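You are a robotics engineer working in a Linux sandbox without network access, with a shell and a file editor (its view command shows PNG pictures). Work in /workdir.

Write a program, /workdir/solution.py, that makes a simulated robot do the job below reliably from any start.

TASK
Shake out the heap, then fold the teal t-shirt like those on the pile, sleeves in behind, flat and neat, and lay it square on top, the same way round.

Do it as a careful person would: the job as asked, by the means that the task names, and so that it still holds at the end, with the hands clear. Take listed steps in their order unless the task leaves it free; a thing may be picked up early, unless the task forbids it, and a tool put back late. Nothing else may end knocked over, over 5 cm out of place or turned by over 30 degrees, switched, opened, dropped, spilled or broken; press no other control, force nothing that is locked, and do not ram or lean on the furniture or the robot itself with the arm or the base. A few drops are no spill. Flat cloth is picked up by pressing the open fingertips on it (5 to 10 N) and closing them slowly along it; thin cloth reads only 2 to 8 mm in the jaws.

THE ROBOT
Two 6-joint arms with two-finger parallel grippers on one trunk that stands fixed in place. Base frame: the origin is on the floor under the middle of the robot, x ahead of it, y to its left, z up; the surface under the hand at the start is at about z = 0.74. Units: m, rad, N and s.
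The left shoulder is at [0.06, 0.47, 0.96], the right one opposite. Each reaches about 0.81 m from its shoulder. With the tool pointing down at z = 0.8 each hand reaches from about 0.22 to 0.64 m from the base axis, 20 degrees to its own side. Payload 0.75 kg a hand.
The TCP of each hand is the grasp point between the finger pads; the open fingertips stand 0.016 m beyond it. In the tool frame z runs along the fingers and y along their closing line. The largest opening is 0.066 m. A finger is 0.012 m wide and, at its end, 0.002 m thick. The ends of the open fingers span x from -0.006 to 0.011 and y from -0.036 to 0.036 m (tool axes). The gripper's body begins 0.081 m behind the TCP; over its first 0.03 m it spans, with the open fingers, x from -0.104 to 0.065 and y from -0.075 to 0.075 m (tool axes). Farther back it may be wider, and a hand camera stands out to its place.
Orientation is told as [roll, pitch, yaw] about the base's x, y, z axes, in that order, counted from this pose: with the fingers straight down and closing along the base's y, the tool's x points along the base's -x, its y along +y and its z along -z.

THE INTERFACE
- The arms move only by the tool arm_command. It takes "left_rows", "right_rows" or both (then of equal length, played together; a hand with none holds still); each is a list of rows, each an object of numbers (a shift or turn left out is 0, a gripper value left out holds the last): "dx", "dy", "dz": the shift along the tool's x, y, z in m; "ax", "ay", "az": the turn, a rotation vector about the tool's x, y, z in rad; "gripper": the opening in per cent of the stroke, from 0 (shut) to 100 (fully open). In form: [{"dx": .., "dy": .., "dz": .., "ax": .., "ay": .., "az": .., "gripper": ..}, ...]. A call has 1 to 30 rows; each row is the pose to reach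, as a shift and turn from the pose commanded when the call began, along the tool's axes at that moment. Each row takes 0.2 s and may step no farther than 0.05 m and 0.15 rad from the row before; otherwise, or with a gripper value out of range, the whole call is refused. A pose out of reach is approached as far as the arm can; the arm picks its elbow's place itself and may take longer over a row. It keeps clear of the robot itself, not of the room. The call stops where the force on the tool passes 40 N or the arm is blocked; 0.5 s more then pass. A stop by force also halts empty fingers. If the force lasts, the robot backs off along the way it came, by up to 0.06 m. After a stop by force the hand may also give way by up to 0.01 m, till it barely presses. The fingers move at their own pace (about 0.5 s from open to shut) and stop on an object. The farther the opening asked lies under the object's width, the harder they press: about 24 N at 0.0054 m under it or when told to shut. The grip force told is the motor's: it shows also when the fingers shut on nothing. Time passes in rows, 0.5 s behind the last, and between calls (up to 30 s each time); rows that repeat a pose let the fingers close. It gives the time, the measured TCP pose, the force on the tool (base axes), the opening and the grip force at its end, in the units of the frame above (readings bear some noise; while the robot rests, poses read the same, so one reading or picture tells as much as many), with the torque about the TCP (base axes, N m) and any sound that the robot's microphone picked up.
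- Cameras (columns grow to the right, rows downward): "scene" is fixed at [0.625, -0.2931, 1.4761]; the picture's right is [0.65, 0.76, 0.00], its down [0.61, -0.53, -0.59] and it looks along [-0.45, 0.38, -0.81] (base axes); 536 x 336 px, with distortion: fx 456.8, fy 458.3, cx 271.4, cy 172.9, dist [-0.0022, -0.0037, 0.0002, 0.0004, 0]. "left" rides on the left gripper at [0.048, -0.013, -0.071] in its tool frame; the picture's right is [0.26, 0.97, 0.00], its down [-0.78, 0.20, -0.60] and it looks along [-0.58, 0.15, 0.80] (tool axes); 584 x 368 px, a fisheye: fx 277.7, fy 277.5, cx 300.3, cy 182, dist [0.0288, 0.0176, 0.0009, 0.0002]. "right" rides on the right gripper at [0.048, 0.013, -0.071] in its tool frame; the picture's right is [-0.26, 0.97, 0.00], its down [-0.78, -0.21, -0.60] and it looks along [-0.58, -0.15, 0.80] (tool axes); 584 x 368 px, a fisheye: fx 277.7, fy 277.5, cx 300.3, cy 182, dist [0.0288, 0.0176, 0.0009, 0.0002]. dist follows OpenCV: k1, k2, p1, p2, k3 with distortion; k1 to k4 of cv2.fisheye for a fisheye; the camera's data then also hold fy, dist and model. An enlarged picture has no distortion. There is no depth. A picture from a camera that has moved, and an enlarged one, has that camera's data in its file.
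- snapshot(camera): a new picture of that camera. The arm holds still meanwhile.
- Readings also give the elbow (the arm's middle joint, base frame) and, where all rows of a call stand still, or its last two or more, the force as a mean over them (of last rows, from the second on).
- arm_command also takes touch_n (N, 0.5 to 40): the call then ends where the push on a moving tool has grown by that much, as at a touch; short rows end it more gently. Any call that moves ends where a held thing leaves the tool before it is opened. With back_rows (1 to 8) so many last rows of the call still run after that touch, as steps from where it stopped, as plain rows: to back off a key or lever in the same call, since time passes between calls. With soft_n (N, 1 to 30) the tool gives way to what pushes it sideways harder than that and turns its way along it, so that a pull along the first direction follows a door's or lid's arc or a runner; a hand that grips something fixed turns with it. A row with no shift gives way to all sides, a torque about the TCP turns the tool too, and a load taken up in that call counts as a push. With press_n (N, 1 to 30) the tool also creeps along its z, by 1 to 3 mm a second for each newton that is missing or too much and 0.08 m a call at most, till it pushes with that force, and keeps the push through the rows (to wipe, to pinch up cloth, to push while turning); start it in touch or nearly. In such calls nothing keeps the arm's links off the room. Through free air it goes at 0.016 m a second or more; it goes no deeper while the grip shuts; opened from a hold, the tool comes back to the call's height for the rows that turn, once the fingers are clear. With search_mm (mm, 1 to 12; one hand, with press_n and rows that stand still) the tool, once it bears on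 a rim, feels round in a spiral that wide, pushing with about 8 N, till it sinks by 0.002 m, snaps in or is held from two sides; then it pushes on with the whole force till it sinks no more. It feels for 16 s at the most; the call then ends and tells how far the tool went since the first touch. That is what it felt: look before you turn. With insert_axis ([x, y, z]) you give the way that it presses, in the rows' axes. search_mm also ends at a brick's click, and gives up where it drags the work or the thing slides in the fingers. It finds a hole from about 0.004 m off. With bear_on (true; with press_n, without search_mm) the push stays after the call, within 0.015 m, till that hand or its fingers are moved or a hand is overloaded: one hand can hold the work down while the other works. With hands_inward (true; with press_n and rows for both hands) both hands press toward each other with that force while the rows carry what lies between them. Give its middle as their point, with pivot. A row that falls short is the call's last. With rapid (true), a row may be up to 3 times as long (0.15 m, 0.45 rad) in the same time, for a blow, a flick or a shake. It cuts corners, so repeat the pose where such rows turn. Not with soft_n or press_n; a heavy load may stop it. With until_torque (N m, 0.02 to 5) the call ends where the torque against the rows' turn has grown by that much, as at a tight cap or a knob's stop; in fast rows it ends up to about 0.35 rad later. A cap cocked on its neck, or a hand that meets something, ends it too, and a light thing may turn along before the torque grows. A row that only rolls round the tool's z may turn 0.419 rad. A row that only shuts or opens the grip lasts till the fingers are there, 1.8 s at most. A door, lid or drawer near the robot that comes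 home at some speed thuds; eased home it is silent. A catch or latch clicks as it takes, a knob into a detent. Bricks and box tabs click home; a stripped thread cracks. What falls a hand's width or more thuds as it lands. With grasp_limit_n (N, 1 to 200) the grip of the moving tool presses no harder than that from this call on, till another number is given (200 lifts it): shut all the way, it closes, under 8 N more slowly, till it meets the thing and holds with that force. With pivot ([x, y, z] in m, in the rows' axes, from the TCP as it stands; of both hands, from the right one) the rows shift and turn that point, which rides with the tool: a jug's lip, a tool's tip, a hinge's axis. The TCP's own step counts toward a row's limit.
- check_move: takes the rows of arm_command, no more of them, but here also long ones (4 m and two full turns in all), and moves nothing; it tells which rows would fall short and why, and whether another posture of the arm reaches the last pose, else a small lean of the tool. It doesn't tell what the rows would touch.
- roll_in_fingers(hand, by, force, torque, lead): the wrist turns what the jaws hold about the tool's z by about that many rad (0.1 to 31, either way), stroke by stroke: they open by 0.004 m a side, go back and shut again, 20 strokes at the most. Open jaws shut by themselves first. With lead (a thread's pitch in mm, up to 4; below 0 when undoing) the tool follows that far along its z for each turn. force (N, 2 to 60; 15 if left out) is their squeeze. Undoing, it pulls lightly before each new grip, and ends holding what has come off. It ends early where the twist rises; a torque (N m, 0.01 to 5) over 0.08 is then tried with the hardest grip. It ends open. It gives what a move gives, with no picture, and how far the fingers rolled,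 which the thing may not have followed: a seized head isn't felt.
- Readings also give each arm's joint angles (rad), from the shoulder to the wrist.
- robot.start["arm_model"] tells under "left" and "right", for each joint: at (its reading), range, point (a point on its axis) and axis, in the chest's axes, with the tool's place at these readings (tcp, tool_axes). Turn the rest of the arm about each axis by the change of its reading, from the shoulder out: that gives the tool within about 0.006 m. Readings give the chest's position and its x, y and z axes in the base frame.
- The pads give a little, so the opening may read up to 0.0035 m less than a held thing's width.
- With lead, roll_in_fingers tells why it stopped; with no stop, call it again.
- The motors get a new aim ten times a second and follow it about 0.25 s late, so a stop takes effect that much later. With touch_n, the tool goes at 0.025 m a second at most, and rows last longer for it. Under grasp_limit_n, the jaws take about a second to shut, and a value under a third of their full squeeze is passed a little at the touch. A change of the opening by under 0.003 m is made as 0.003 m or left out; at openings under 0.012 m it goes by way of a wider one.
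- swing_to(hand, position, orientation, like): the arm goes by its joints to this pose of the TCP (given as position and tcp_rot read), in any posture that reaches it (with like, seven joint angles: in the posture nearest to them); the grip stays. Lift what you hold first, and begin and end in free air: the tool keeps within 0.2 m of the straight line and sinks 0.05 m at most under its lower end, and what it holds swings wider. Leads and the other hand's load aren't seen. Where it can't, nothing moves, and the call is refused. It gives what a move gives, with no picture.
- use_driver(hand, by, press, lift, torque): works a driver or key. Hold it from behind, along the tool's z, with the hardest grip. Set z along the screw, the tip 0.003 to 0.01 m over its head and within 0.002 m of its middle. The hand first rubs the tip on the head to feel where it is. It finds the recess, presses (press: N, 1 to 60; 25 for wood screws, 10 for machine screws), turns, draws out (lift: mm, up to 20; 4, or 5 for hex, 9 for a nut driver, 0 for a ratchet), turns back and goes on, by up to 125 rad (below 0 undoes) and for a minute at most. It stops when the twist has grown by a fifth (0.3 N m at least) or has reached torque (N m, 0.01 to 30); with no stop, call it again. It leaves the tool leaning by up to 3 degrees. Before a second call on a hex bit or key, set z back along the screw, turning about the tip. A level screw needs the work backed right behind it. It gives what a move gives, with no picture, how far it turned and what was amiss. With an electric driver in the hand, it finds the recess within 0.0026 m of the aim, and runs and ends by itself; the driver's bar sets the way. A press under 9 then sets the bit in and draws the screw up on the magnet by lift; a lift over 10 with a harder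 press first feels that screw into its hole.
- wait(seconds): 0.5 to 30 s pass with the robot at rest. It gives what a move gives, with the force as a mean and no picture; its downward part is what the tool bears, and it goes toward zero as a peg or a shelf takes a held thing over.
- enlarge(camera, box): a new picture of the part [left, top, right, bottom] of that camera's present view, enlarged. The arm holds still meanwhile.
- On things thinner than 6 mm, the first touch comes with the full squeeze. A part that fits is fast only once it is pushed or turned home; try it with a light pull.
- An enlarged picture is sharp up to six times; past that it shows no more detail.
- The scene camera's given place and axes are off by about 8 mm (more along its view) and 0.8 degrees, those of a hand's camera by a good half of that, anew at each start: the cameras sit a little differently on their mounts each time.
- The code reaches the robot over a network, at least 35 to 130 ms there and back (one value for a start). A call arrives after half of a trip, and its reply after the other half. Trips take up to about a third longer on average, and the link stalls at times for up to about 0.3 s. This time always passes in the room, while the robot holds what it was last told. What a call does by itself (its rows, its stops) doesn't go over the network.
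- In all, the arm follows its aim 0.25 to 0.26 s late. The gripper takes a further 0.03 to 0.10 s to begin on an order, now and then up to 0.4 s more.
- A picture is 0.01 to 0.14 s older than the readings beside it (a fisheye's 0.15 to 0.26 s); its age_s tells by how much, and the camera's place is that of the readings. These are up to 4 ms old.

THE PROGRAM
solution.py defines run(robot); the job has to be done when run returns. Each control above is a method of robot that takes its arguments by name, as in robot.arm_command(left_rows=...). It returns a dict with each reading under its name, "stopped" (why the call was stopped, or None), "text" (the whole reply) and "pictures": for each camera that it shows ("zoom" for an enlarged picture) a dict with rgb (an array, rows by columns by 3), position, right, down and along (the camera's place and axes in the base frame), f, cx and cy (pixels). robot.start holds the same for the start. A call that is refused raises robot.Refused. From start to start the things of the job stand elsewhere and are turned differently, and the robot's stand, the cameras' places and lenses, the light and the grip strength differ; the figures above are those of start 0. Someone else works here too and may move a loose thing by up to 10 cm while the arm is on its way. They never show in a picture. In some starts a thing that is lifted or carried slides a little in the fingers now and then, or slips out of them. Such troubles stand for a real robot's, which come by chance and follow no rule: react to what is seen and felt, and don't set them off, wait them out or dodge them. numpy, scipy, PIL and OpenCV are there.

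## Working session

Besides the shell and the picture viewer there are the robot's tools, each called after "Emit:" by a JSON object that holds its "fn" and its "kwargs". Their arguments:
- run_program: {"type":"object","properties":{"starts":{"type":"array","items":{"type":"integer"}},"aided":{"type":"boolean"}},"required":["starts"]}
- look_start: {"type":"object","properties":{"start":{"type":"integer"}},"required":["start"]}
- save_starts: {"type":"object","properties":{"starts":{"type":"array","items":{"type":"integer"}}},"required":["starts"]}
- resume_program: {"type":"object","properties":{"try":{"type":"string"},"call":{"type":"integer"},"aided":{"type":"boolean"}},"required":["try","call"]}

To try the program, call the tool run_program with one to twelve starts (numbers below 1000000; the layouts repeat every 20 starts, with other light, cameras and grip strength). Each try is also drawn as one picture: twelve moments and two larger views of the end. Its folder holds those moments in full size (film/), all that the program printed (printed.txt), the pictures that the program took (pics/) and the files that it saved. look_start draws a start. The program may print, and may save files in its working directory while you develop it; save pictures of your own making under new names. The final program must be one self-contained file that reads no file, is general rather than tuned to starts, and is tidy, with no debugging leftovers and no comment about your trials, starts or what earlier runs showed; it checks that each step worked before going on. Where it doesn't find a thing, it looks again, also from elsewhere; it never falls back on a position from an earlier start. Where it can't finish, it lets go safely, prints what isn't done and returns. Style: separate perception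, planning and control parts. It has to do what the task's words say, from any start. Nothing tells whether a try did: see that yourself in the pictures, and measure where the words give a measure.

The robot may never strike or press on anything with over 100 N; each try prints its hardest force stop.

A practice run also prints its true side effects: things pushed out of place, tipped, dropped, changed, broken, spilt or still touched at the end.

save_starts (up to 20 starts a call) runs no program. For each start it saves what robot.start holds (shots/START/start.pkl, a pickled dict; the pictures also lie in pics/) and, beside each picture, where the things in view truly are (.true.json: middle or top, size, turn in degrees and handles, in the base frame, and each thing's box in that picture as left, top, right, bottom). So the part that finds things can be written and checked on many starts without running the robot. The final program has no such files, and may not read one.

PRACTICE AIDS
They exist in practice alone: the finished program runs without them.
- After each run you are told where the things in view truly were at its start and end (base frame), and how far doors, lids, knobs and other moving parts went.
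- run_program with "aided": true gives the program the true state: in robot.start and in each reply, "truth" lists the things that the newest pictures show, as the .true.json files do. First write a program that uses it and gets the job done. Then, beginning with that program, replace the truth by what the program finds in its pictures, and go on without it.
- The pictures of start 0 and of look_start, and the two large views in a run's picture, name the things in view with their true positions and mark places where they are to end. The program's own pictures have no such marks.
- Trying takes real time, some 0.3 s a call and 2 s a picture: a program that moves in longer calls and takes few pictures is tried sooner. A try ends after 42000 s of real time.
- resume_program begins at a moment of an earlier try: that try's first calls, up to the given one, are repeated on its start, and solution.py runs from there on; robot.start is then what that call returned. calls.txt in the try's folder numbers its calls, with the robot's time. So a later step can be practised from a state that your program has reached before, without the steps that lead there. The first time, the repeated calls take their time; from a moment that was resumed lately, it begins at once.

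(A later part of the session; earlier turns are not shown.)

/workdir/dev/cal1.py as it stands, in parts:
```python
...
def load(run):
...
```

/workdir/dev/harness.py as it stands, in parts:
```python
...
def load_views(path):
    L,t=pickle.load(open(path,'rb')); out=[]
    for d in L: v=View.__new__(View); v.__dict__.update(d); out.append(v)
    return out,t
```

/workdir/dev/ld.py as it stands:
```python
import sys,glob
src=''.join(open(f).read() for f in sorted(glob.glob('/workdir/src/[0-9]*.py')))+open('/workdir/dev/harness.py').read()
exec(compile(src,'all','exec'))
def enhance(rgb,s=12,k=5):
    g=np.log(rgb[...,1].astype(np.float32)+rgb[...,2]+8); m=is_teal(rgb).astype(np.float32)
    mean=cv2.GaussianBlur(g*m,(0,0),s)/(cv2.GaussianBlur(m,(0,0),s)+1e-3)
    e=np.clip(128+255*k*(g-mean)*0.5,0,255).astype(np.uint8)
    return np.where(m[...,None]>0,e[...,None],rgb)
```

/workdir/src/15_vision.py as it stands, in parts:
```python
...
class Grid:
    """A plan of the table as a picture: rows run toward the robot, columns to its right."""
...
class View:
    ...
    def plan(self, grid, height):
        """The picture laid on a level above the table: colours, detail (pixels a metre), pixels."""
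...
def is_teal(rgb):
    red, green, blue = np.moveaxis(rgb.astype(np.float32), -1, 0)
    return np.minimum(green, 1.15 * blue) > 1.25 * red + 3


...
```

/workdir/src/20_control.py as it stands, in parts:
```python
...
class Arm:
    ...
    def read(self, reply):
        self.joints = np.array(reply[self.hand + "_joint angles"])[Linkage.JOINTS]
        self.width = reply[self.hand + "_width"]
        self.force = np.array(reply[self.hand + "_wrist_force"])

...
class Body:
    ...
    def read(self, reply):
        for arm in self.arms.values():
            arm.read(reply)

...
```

```bash
cd /workdir; for r in 029_start5 030_start5 033_start5; do echo "=== $r"; awk '/^def run\(/,0' runs/$r/solution.py; done; ls runs/006_start5 runs/006_start5/film; cat shots/5/pics/*scene*.true.json | head -c 3000
```

```text
=== 029_start5
def run(robot):
    r,body,eyes=resume(robot,'025_start5',192); B=(0.18,0.72,-0.35,0.23); R=tool_axes(0)
    roll(body,'right',(0.312,-0.234),(0.312,-0.082)); aside(body,'right')
    roll(body,'left',(0.312,0.100),(0.312,-0.028))
    V,m=look(body,eyes,'s1'); closeup(body,eyes,'s1',box=B); checkpoint(eyes.clear,body)
    c=-0.055
    a=edge_at(m,0.615,-1)+[0,0.008]; roll(body,'right',a,(a[0],c-0.045),end=0.015,top=0.04,comb=0.01); aside(body,'right')
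    a=edge_at(m,0.605,1)-[0,0.008]; roll(body,'left',a,(a[0],c+0.05),end=0.015,top=0.04,comb=0.003)
    V,m=look(body,eyes,'s2'); closeup(body,eyes,'s2',box=B); r.snapshot(camera='scene'); checkpoint(eyes.clear,body)
=== 030_start5
def run(robot):
    r,body,eyes=resume(robot,'029_start5',229); B=(0.25,0.7,-0.28,0.17)
    R={'left':tool_axes(-np.pi/2,0.5),'right':tool_axes(np.pi/2,0.5)}; Y={'left':0.014,'right':-0.128}
    body.travel({h:(above((0.29,Y[h]-0.04*LINKAGE[h].sense),0.14),R[h]) for h in HANDS},{h:0.035 for h in HANDS})
    nip(body,{h:((0.268,Y[h]),R[h]) for h in HANDS},0.035); own(r,'left'); own(r,'right')
    W={'left':0.02,'right':-0.132}
    def go(K,speed=0.15,**k): body.move({h:[(above((x,W[h]),z),R[h]) for x,z in K] for h in HANDS},speed,**k)
    go([(0.275,0.03),(0.275,0.10),(0.275,0.20)],rest=1); r.snapshot(camera='scene'); r.note(r.shirt()['own_corners'])
    go([(0.36,0.19),(0.47,0.12)]); r.snapshot(camera='scene')
    go([(0.54,0.055),(0.565,0.035)],rest=1); r.snapshot(camera='scene'); own(r,'left'); own(r,'right')
    go([(0.568,0.032),(0.59,0.03),(0.595,0.09)],0.08,opening={h:0.025 for h in HANDS})
    body.travel({h:(above((0.5,W[h]-0.1*LINKAGE[h].sense),0.2),R[h]) for h in HANDS})
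    V,m=look(body,eyes,'h'); closeup(body,eyes,'h',box=B); r.snapshot(camera='scene'); checkpoint(eyes.clear,body)
=== 033_start5
def run(robot):
    r,body,eyes=resume(robot,'030_start5',253); B=(0.25,0.7,0.05,0.5)
    def snap():
        r.snapshot(camera='scene'); r.note([(x['name'][:6],x['centre'],x.get('yaw'),x.get('corners')) for x in r.truth[:3]])
    A={'left':-1.47,'right':1.4}
    clamp2(body,{'left':((0.495,0.033),A['left']),'right':((0.465,-0.148),A['right'])},push=0.008)
    c0=np.array([0.495,-0.058]); T={h:body.arms[h].goal[0][:2]-c0 for h in HANDS}
    def pose(h,c,da,z,t,k=1.05): return above(np.array(c)+k*(rot_z(da)[:2,:2]@T[h]),z),side_axes(h,A[h]+da,t)
    def go(K,hands=HANDS,speed=0.12,**k): body.move({h:[pose(h,*x) for x in K] for h in hands},speed,**k)
    go([(c0,0,0.035,0.8),((0.493,-0.04),0,0.075,0.9),((0.49,0.03),-0.05,0.09,0.95)]); snap()
    go([((0.485,0.14),-0.12,0.09,0.95)]); snap()
    go([((0.48,0.245),-0.17,0.085,0.98)]); snap()
    go([((0.48,0.252),-0.17,0.058,1.02)],rest=1); snap(); r.note([body.arms[h].tip() for h in HANDS])
    p,R=body.arms['right'].goal; u=np.append(direction(A['right']-0.17),0)
    body.move({'right':[(p+[0,0,0.004],R),(p+[0,0,0.005]-0.002*u,R),(p-0.04*u+[0,0,0.012],R),(p-0.1*u+[0,0,0.06],R)]},0.08,{'right':0.04})
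    go([((0.48,0.258),-0.17,0.085,0.9),((0.478,0.275),-0.17,0.075,0.85),((0.478,0.277),-0.17,0.058,0.85)],['left'],rest=1); snap()
    p,R=body.arms['left'].goal; u=np.append(direction(A['left']-0.17),0)
    body.move({'left':[(p+[0,0,0.004],R),(p+[0,0,0.005]-0.002*u,R),(p-0.04*u+[0,0,0.018],R),(p-0.07*u+[0,0,0.07],R)]},0.08,{'left':0.04})
    body.travel({h:overlook(h) for h in HANDS},{h:STROKE for h in HANDS},rest=2); closeup(body,eyes,'p',box=B,hands=['left']); snap(); r.enlarge(camera='scene',box=[70,150,270,290]); checkpoint(eyes.clear,body)
runs/006_start5:
calls.txt
film
film.png
log.pkl
log.txt
pics
printed.txt
solution.py
state_42.pkl
state_54.pkl
state_66.pkl
state_77.pkl
top_042_heap.jpg
top_054_laid0.jpg
top_066_laid1.jpg
top_077_two.jpg
views_042_heap.pkl
views_054_laid0.pkl
views_066_laid1.pkl
views_077_two.pkl

runs/006_start5/film:
00_0s.png
01_13s.png
02_19s.png
03_31s.png
04_42s.png
05_77s.png
06_82s.png
07_93s.png
08_105s.png
09_118s.png
10_134s.png
11_147s.png
{"time_s": 0.0, "things": [{"name": "teal t-shirt", "centre": [0.475, -0.086, 0.771], "corners": [[0.347, -0.055, 0.744], [0.474, -0.175, 0.746], [0.583, -0.113, 0.778], [0.468, 0.036, 0.753]], "top_z": 0.837, "own_corners": [[0.466, -0.126, 0.741], [0.447, -0.076, 0.742], [0.463, 0.034, 0.741], [0.531, -0.123, 0.741]], "lies_open": 0.2, "neck": [0.475, -0.062, 0.783], "box": [247, 223, 363, 317]}, {"name": "folded teal t-shirt", "centre": [0.475, 0.277, 0.771], "size": [0.189, 0.229, 0.021], "yaw": -94.0, "tilt": 0, "foot_top_z": [0.761, 0.782], "box": [103, 183, 225, 246]}, {"name": "folded teal t-shirt", "centre": [0.485, 0.276, 0.75], "size": [0.189, 0.229, 0.021], "yaw": -97.0, "tilt": 0, "foot_top_z": [0.738, 0.762], "box": [105, 212, 225, 253]}]}
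```

```bash
cd /workdir; cat dev/mont.py; python3 dev/mont.py 4 0.8 'runs/006_start5/top_*' 'runs/006_start7/top_*' 'runs/006_start10/top_*' 'runs/006_start16/top_*'
```

```text
import cv2,sys,glob,numpy as np
# usage: mont.py cols scale patterns...
cols=int(sys.argv[1]); sc=float(sys.argv[2]); F=[f for p in sys.argv[3:] for f in sorted(glob.glob(p))]
I=[]
for f in F:
    im=cv2.imread(f); im=cv2.resize(im,None,fx=sc,fy=sc,interpolation=cv2.INTER_AREA if sc<1 else cv2.INTER_CUBIC)
    if 'start' in f: cv2.putText(im,f.split('start')[1].split('/')[0],(im.shape[1]-50,im.shape[0]-8),0,0.5,(0,255,255))
    I.append(im)
h=max(i.shape[0] for i in I); w=max(i.shape[1] for i in I); R=-(-len(I)//cols); out=np.zeros((R*h,cols*w,3),np.uint8)
for k,i in enumerate(I): out[k//cols*h:k//cols*h+i.shape[0],k%cols*w:k%cols*w+i.shape[1]]=i
cv2.imwrite('m.png',out); print(len(I),out.shape)
15 (1280, 1920, 3)
```

View /workdir/m.png

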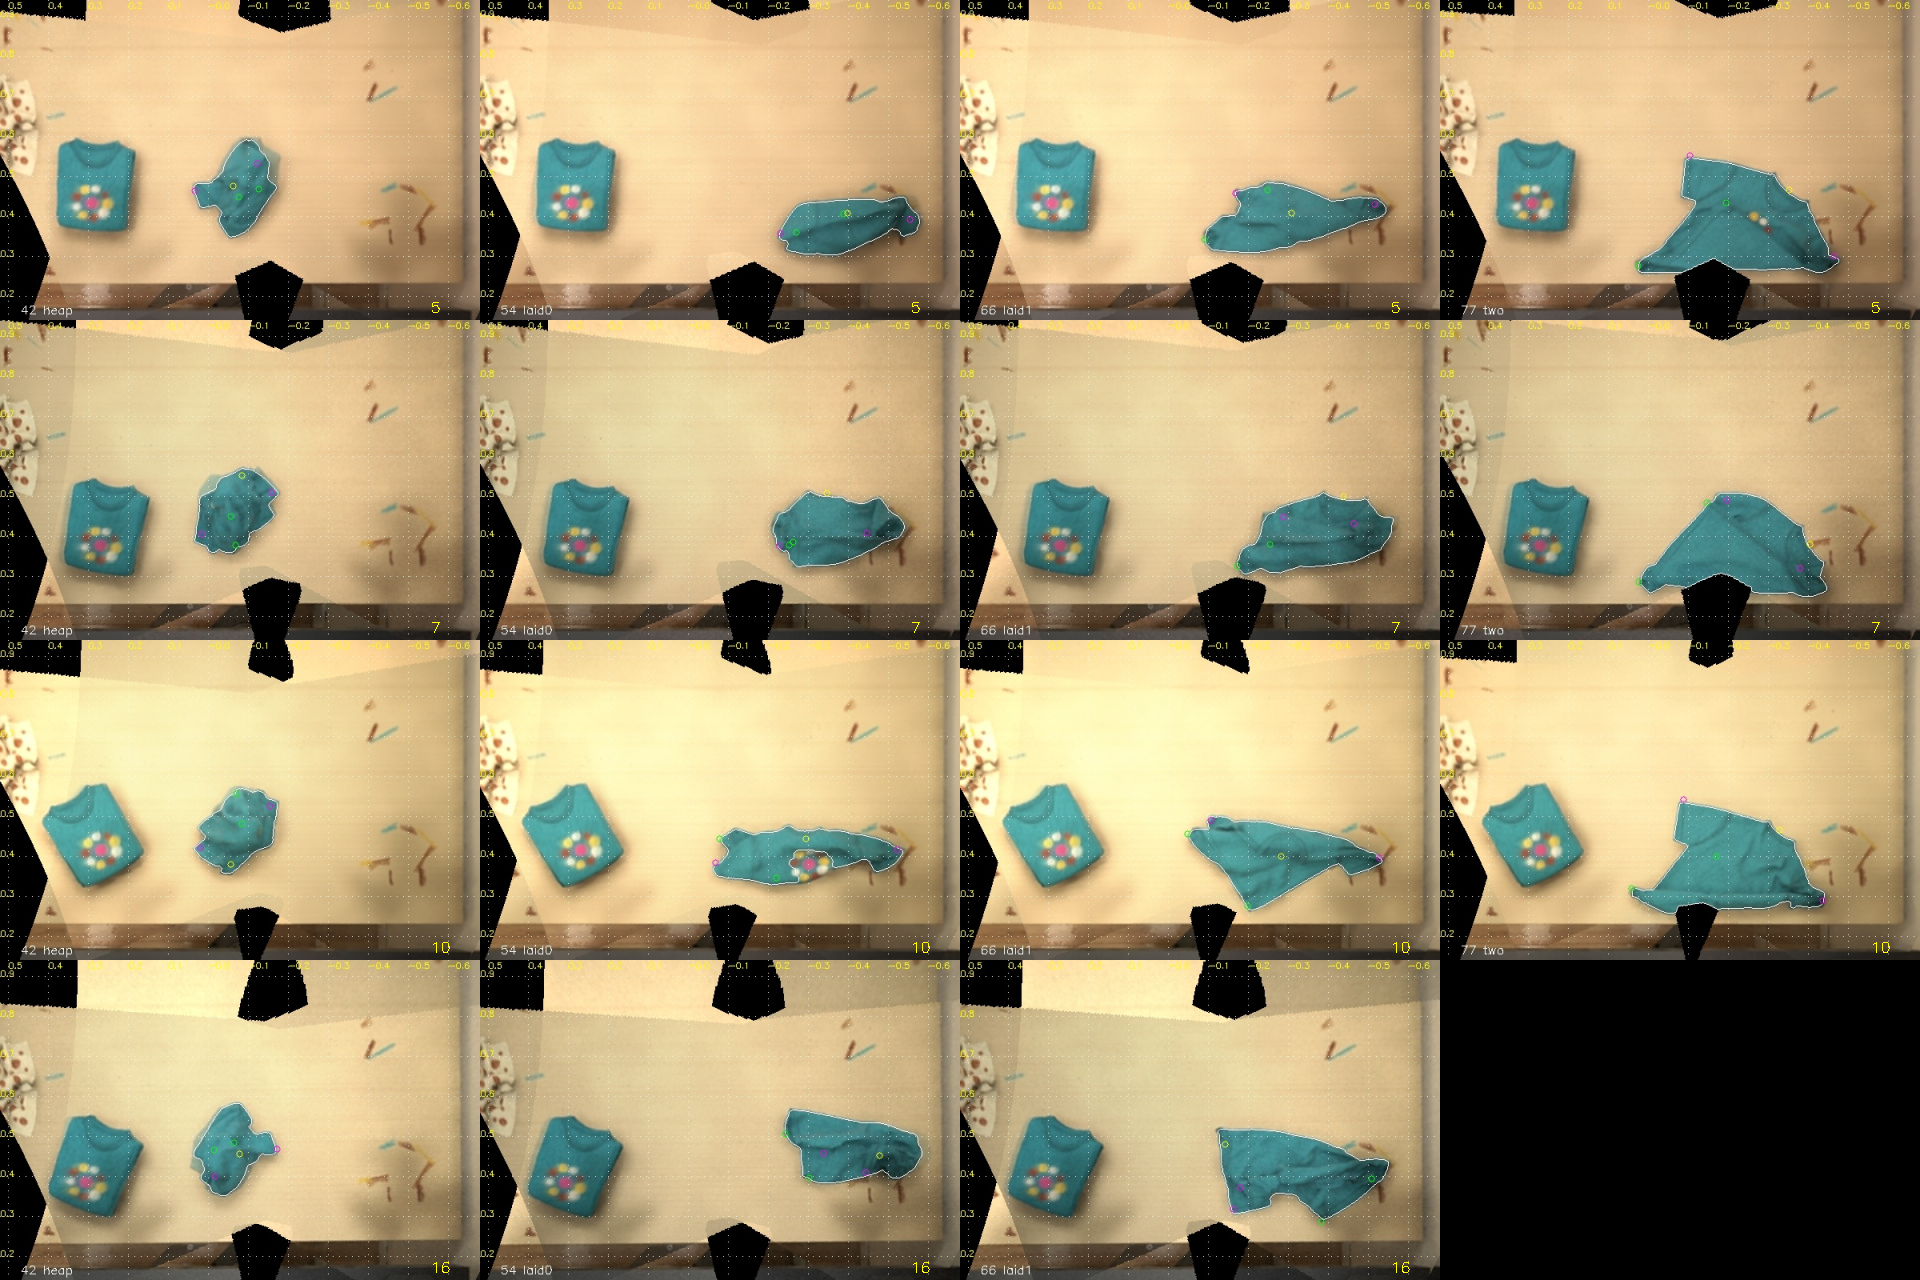

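```bash
cd /workdir; ls runs/00[789]_start5/*.jpg runs/010_start5/*.jpg runs/02[345]_start5/*.jpg; python3 dev/mont.py 3 1 'runs/00[789]_start5/zoom*' 'runs/010_start5/zoom*' 'runs/02[345]_start5/zoom*'
```

```text
runs/007_start5/top_088_side.jpg
runs/007_start5/zoom_092_side.jpg
runs/008_start5/top_101_p1.jpg
runs/009_start5/top_115_hem.jpg
runs/009_start5/zoom_119_hem.jpg
runs/010_start5/top_134_sh.jpg
runs/010_start5/zoom_138_sh.jpg
runs/023_start5/enh_153_swap.jpg
runs/023_start5/top_149_swap.jpg
runs/023_start5/zoom_153_swap.jpg
runs/024_start5/enh_172_P.jpg
runs/024_start5/top_168_P.jpg
runs/024_start5/zoom_172_P.jpg
runs/025_start5/enh_192_P.jpg
runs/025_start5/top_188_P.jpg
runs/025_start5/zoom_192_P.jpg
6 (1200, 1800, 3)
```

View /workdir/m.png

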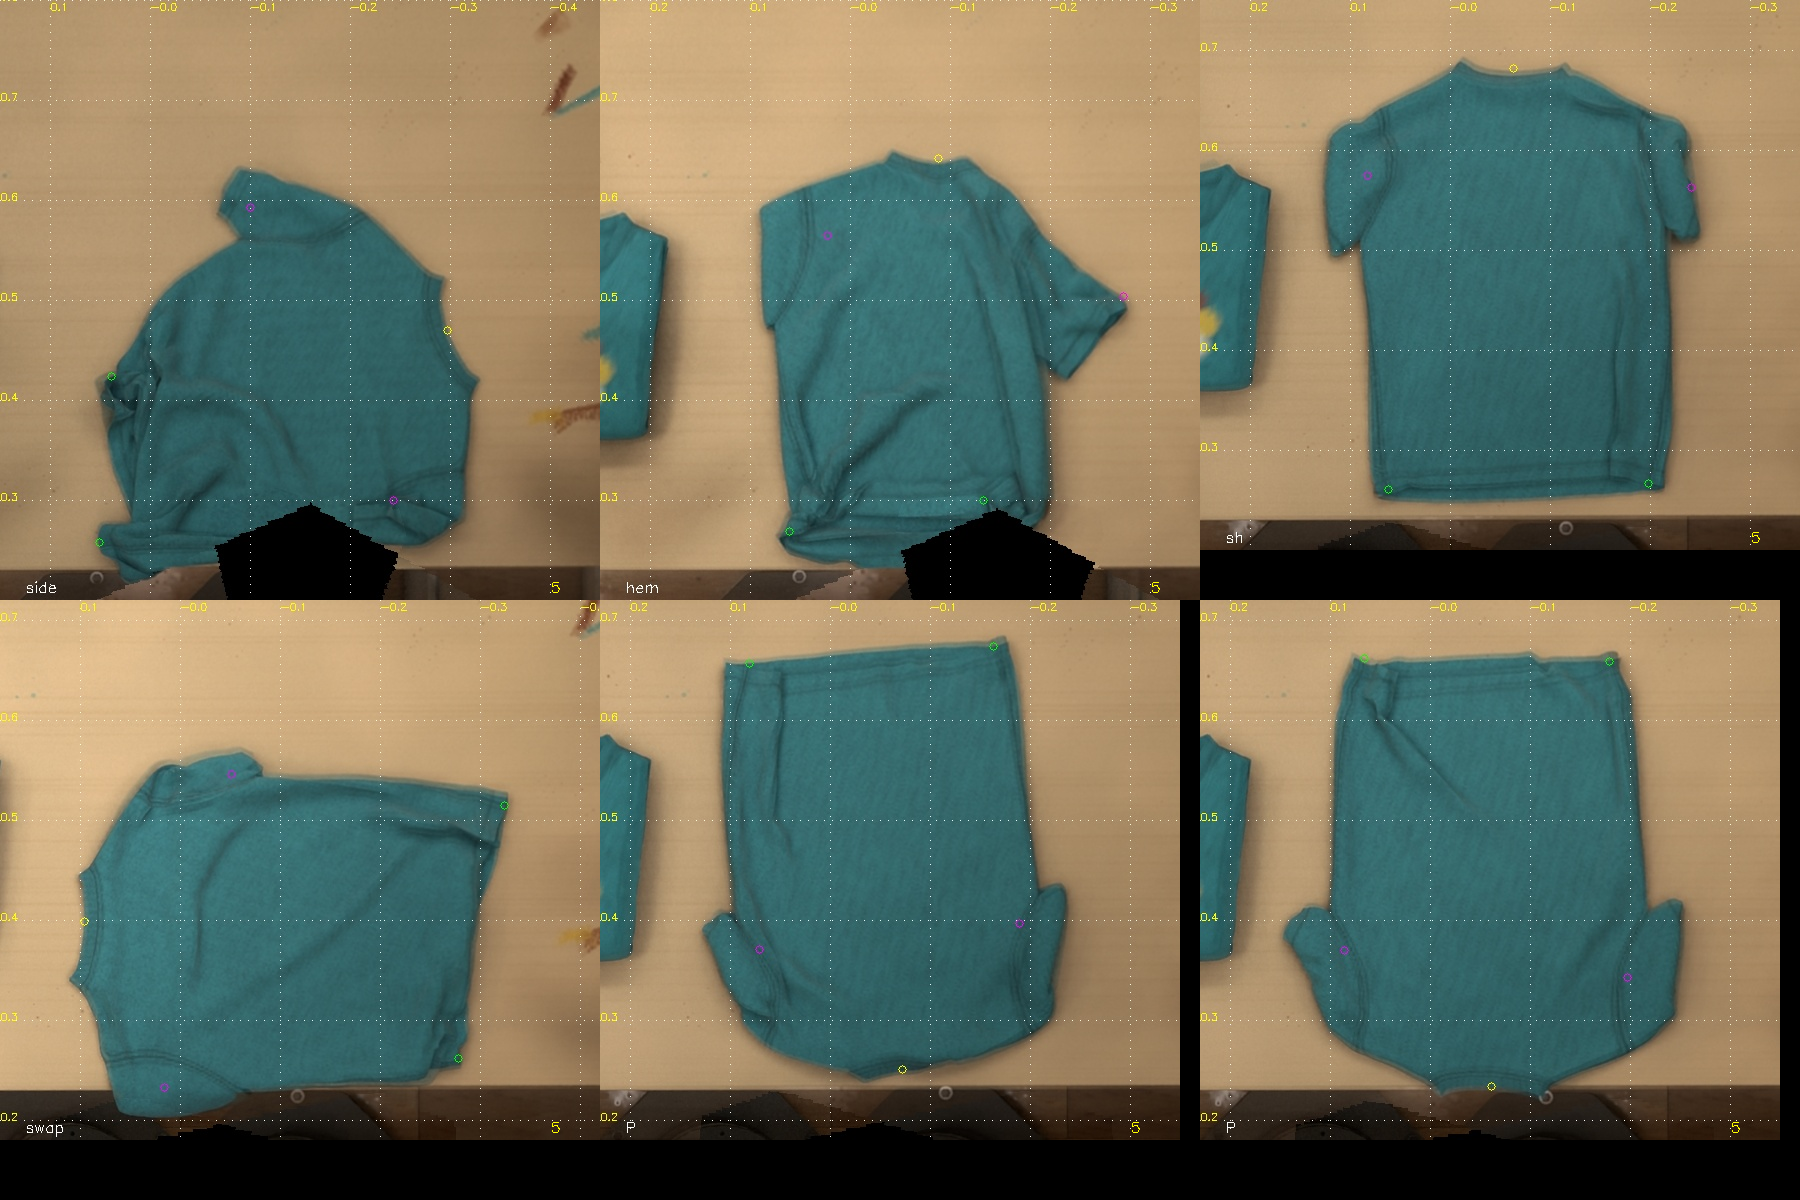

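```bash
cd /workdir; cat > /tmp/a.py <<'E'
exec(open('/workdir/dev/ld.py').read())
V,t=load_views(glob.glob('runs/025_start5/views_188*')[0])
for v in V: print(v.hand,v.position,v.axes[:,2],v.rgb.shape)
Z,t=load_views(glob.glob('runs/025_start5/views_192*')[0])
for v in Z: print(v.hand,v.position,v.rgb.shape,v.focal)
print(t[0])
for s in range(20):
    T=json.load(open(glob.glob(f'shots/{s}/pics/*scene*.true.json')[0]))['things']
    P=[x for x in T if x['name'].startswith('folded')]
    H=[x for x in T if x['name']=='teal t-shirt']
    if not P: 
        T=json.load(open(glob.glob(f'shots/{s}/pics/*left*.true.json')[0]))['things']; P=[x for x in T if x['name'].startswith('folded')]
    P.sort(key=lambda x:-x['centre'][2])
    print(s,[(p['centre'][:2],p['yaw']+90,p['size']) for p in P],H[0]['centre'] if H else None)
E
python3 /tmp/a.py; free -m; grep -v snapshot runs/006_start5/log.txt | cut -c1-60 | awk 'NR%3==0' | head -40
```

```text
left [0.272 0.242 1.504] [ 0.218 -0.405 -0.888] (368, 584, 3)
right [ 0.232 -0.231  1.494] [ 0.254  0.262 -0.931] (368, 584, 3)
left [0.272 0.242 1.504] (584, 584, 3) [754.3 754.3]
right [ 0.232 -0.231  1.494] (584, 584, 3) [700.1 700.1]
{'name': 'teal t-shirt', 'centre': [0.438, -0.058, 0.745], 'corners': [[0.297, 0.102, 0.744], [0.282, -0.219, 0.742], [0.665, -0.186, 0.744], [0.665, 0.075, 0.75]], 'top_z': 0.767, 'own_corners': [[0.661, 0.066, 0.748], [0.658, -0.179, 0.763], [0.342, -0.197, 0.741], [0.369, 0.086, 0.741]], 'lies_open': 0.89, 'neck': [0.234, -0.061, 0.742]}
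0 [([0.411, 0.292], 15.0, [0.189, 0.229, 0.021]), ([0.421, 0.305], 12.0, [0.189, 0.229, 0.021])] [0.455, -0.054, 0.771]
1 [([0.454, 0.253], 8.0, [0.189, 0.229, 0.021]), ([0.465, 0.264], 6.0, [0.189, 0.229, 0.021])] [0.463, -0.061, 0.772]
2 [([0.479, 0.263], -17.0, [0.189, 0.229, 0.021]), ([0.489, 0.265], -19.0, [0.189, 0.229, 0.021])] [0.455, -0.054, 0.771]
3 [([0.474, 0.243], 25.0, [0.189, 0.229, 0.021]), ([0.482, 0.249], 22.0, [0.189, 0.229, 0.021])] [0.464, -0.061, 0.772]
4 [([0.432, 0.277], 19.0, [0.189, 0.229, 0.021]), ([0.441, 0.287], 16.0, [0.189, 0.229, 0.021])] [0.455, -0.054, 0.771]
5 [([0.475, 0.277], -4.0, [0.189, 0.229, 0.021]), ([0.485, 0.276], -7.0, [0.189, 0.229, 0.021])] [0.475, -0.086, 0.771]
6 [([0.469, 0.288], -3.0, [0.189, 0.229, 0.021]), ([0.479, 0.288], -6.0, [0.189, 0.229, 0.021])] [0.455, -0.054, 0.771]
7 [([0.422, 0.251], -11.0, [0.189, 0.229, 0.021]), ([0.431, 0.249], -13.0, [0.189, 0.229, 0.021])] [0.463, -0.061, 0.772]
8 [([0.437, 0.271], -14.0, [0.189, 0.229, 0.021]), ([0.446, 0.27], -16.0, [0.189, 0.229, 0.021])] [0.467, -0.079, 0.772]
9 [([0.392, 0.261], 5.0, [0.189, 0.229, 0.021]), ([0.404, 0.268], 2.0, [0.189, 0.229, 0.021])] [0.463, -0.061, 0.772]
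10 [([0.453, 0.283], 31.0, [0.189, 0.229, 0.021]), ([0.459, 0.288], 29.0, [0.189, 0.229, 0.021])] [0.467, -0.079, 0.772]
11 [([0.416, 0.291], 13.0, [0.189, 0.229, 0.021]), ([0.426, 0.304], 10.0, [0.189, 0.229, 0.021])] [0.463, -0.061, 0.772]
12 [([0.446, 0.287], -4.0, [0.189, 0.229, 0.021]), ([0.456, 0.286], -7.0, [0.189, 0.229, 0.021])] [0.455, -0.054, 0.771]
13 [([0.429, 0.278], -15.0, [0.189, 0.229, 0.021]), ([0.438, 0.278], -18.0, [0.189, 0.229, 0.021])] [0.455, -0.054, 0.771]
14 [([0.411, 0.252], 8.0, [0.189, 0.229, 0.021]), ([0.422, 0.262], 5.0, [0.189, 0.229, 0.021])] [0.455, -0.054, 0.771]
15 [([0.473, 0.252], -16.0, [0.189, 0.229, 0.021]), ([0.483, 0.253], -18.0, [0.189, 0.229, 0.021])] [0.455, -0.054, 0.771]
16 [([0.426, 0.275], -22.0, [0.189, 0.229, 0.021]), ([0.435, 0.279], -24.0, [0.189, 0.229, 0.021])] [0.455, -0.054, 0.771]
17 [([0.477, 0.297], -9.0, [0.189, 0.229, 0.021]), ([0.486, 0.294], -11.0, [0.189, 0.229, 0.021])] [0.463, -0.061, 0.772]
18 [([0.454, 0.284], 25.0, [0.189, 0.229, 0.021]), ([0.461, 0.29], 22.0, [0.189, 0.229, 0.021])] [0.455, -0.054, 0.771]
19 [([0.475, 0.303], 0.0, [0.189, 0.229, 0.021]), ([0.486, 0.306], -2.0, [0.189, 0.229, 0.021])] [0.455, -0.054, 0.771]
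               total        used        free      shared  buff/cache   available
Mem:            3984         386        3524          13         293        3598
Swap:              0           0           0
4 arm_command t=6.2 real=1 rapid=True | l n=8 [0.3943, 0.161
10 arm_command t=13.2 real=2 rapid=True | l n=10 [0.4795, 0.
16 arm_command t=19.0 real=1 rapid=True | l n=5 [0.4829, 0.3
21 arm_command t=24.9 real=1 rapid=True | r n=8 [0.2717, -0.
27 arm_command t=31.5 real=1 rapid=True | r n=7 [0.5221, -0.
33 arm_command t=38.3 real=1 rapid=True | r n=6 [0.468, -0.2
39 arm_command t=43.3 real=1 rapid=True | r n=2 [0.3, -0.450
  # heap area 0.0276 {'name': 'teal t-shirt', 'centre': [0.4
44 arm_command t=76.1 real=1 rapid=True | r n=7 [0.5651, -0.
  # pinched [(array([ 0.569, -0.1  ,  0.746]), 0.0078)]
  # {'name': 'teal t-shirt', 'centre': [0.409, -0.093, 1.232
52 arm_command t=92.8 real=11 rapid=True | l n=11 [0.2656, 0
55 arm_command t=94.9 real=1 rapid=True | l n=6 [0.3026, 0.4
58 arm_command t=105.5 real=78 press_n=5 | r n=6 [0.3662, -0
60 arm_command t=110.8 real=19 rapid=True | r n=8 [0.4112, -
63 arm_command t=115.7 real=5  | r n=1 [0.4232, -0.5129, 0.7
  # checkpoint 66
69 arm_command t=134.3 real=101 press_n=5 | l n=6 [0.3405, -
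70 arm_command t=136.7 real=20 rapid=True | l n=7 [0.4159, 0
73 arm_command t=142.7 real=21 rapid=True | l n=12 [0.3027, 
  # two area 0.0876 {'name': 'teal t-shirt', 'centre': [0.36
```

```bash
cd /workdir; cat > /tmp/a.py <<'E'
exec(open('/workdir/dev/ld.py').read())
out=[]
for f in ['runs/025_start5/views_192*','runs/010_start5/views_138*','runs/009_start5/views_119*','runs/007_start5/views_092*']:
    Z,t=load_views(glob.glob(f)[0]); g=Grid((0.2,0.7),(-0.33,0.17),0.001)
    row=[]
    for v in Z[1:]:
        c,d,_=v.plan(g,0.005); row.append(enhance(c,10,5))
        m=is_teal(c).astype(np.float32); L=np.log(c[...,1].astype(np.float32)+c[...,2]+8)
        mean=cv2.GaussianBlur(L*m,(0,0),8)/(cv2.GaussianBlur(m,(0,0),8)+1e-3); R=(L-mean)*cv2.erode(m,np.ones((5,5)))
        best=0
        for a in np.arange(12)*np.pi/12:
            y,x=np.mgrid[-24:25,-24:25]; al=x*np.cos(a)+y*np.sin(a); ac=-x*np.sin(a)+y*np.cos(a); s=1.3
            k=(ac**2/s**2-1)*np.exp(-ac**2/2/s**2-al**2/2/8**2); k-=k.mean(); k/=np.abs(k).sum()
            best=np.maximum(best,cv2.filter2D(R,-1,k))
        row.append(np.repeat(np.clip(best*12000,0,255).astype(np.uint8)[...,None],3,2))
    out.append(np.vstack(row))
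cv2.imwrite('m.png',np.hstack(out)[...,::-1])
E
python3 /tmp/a.py
```

```text
(no output)
```

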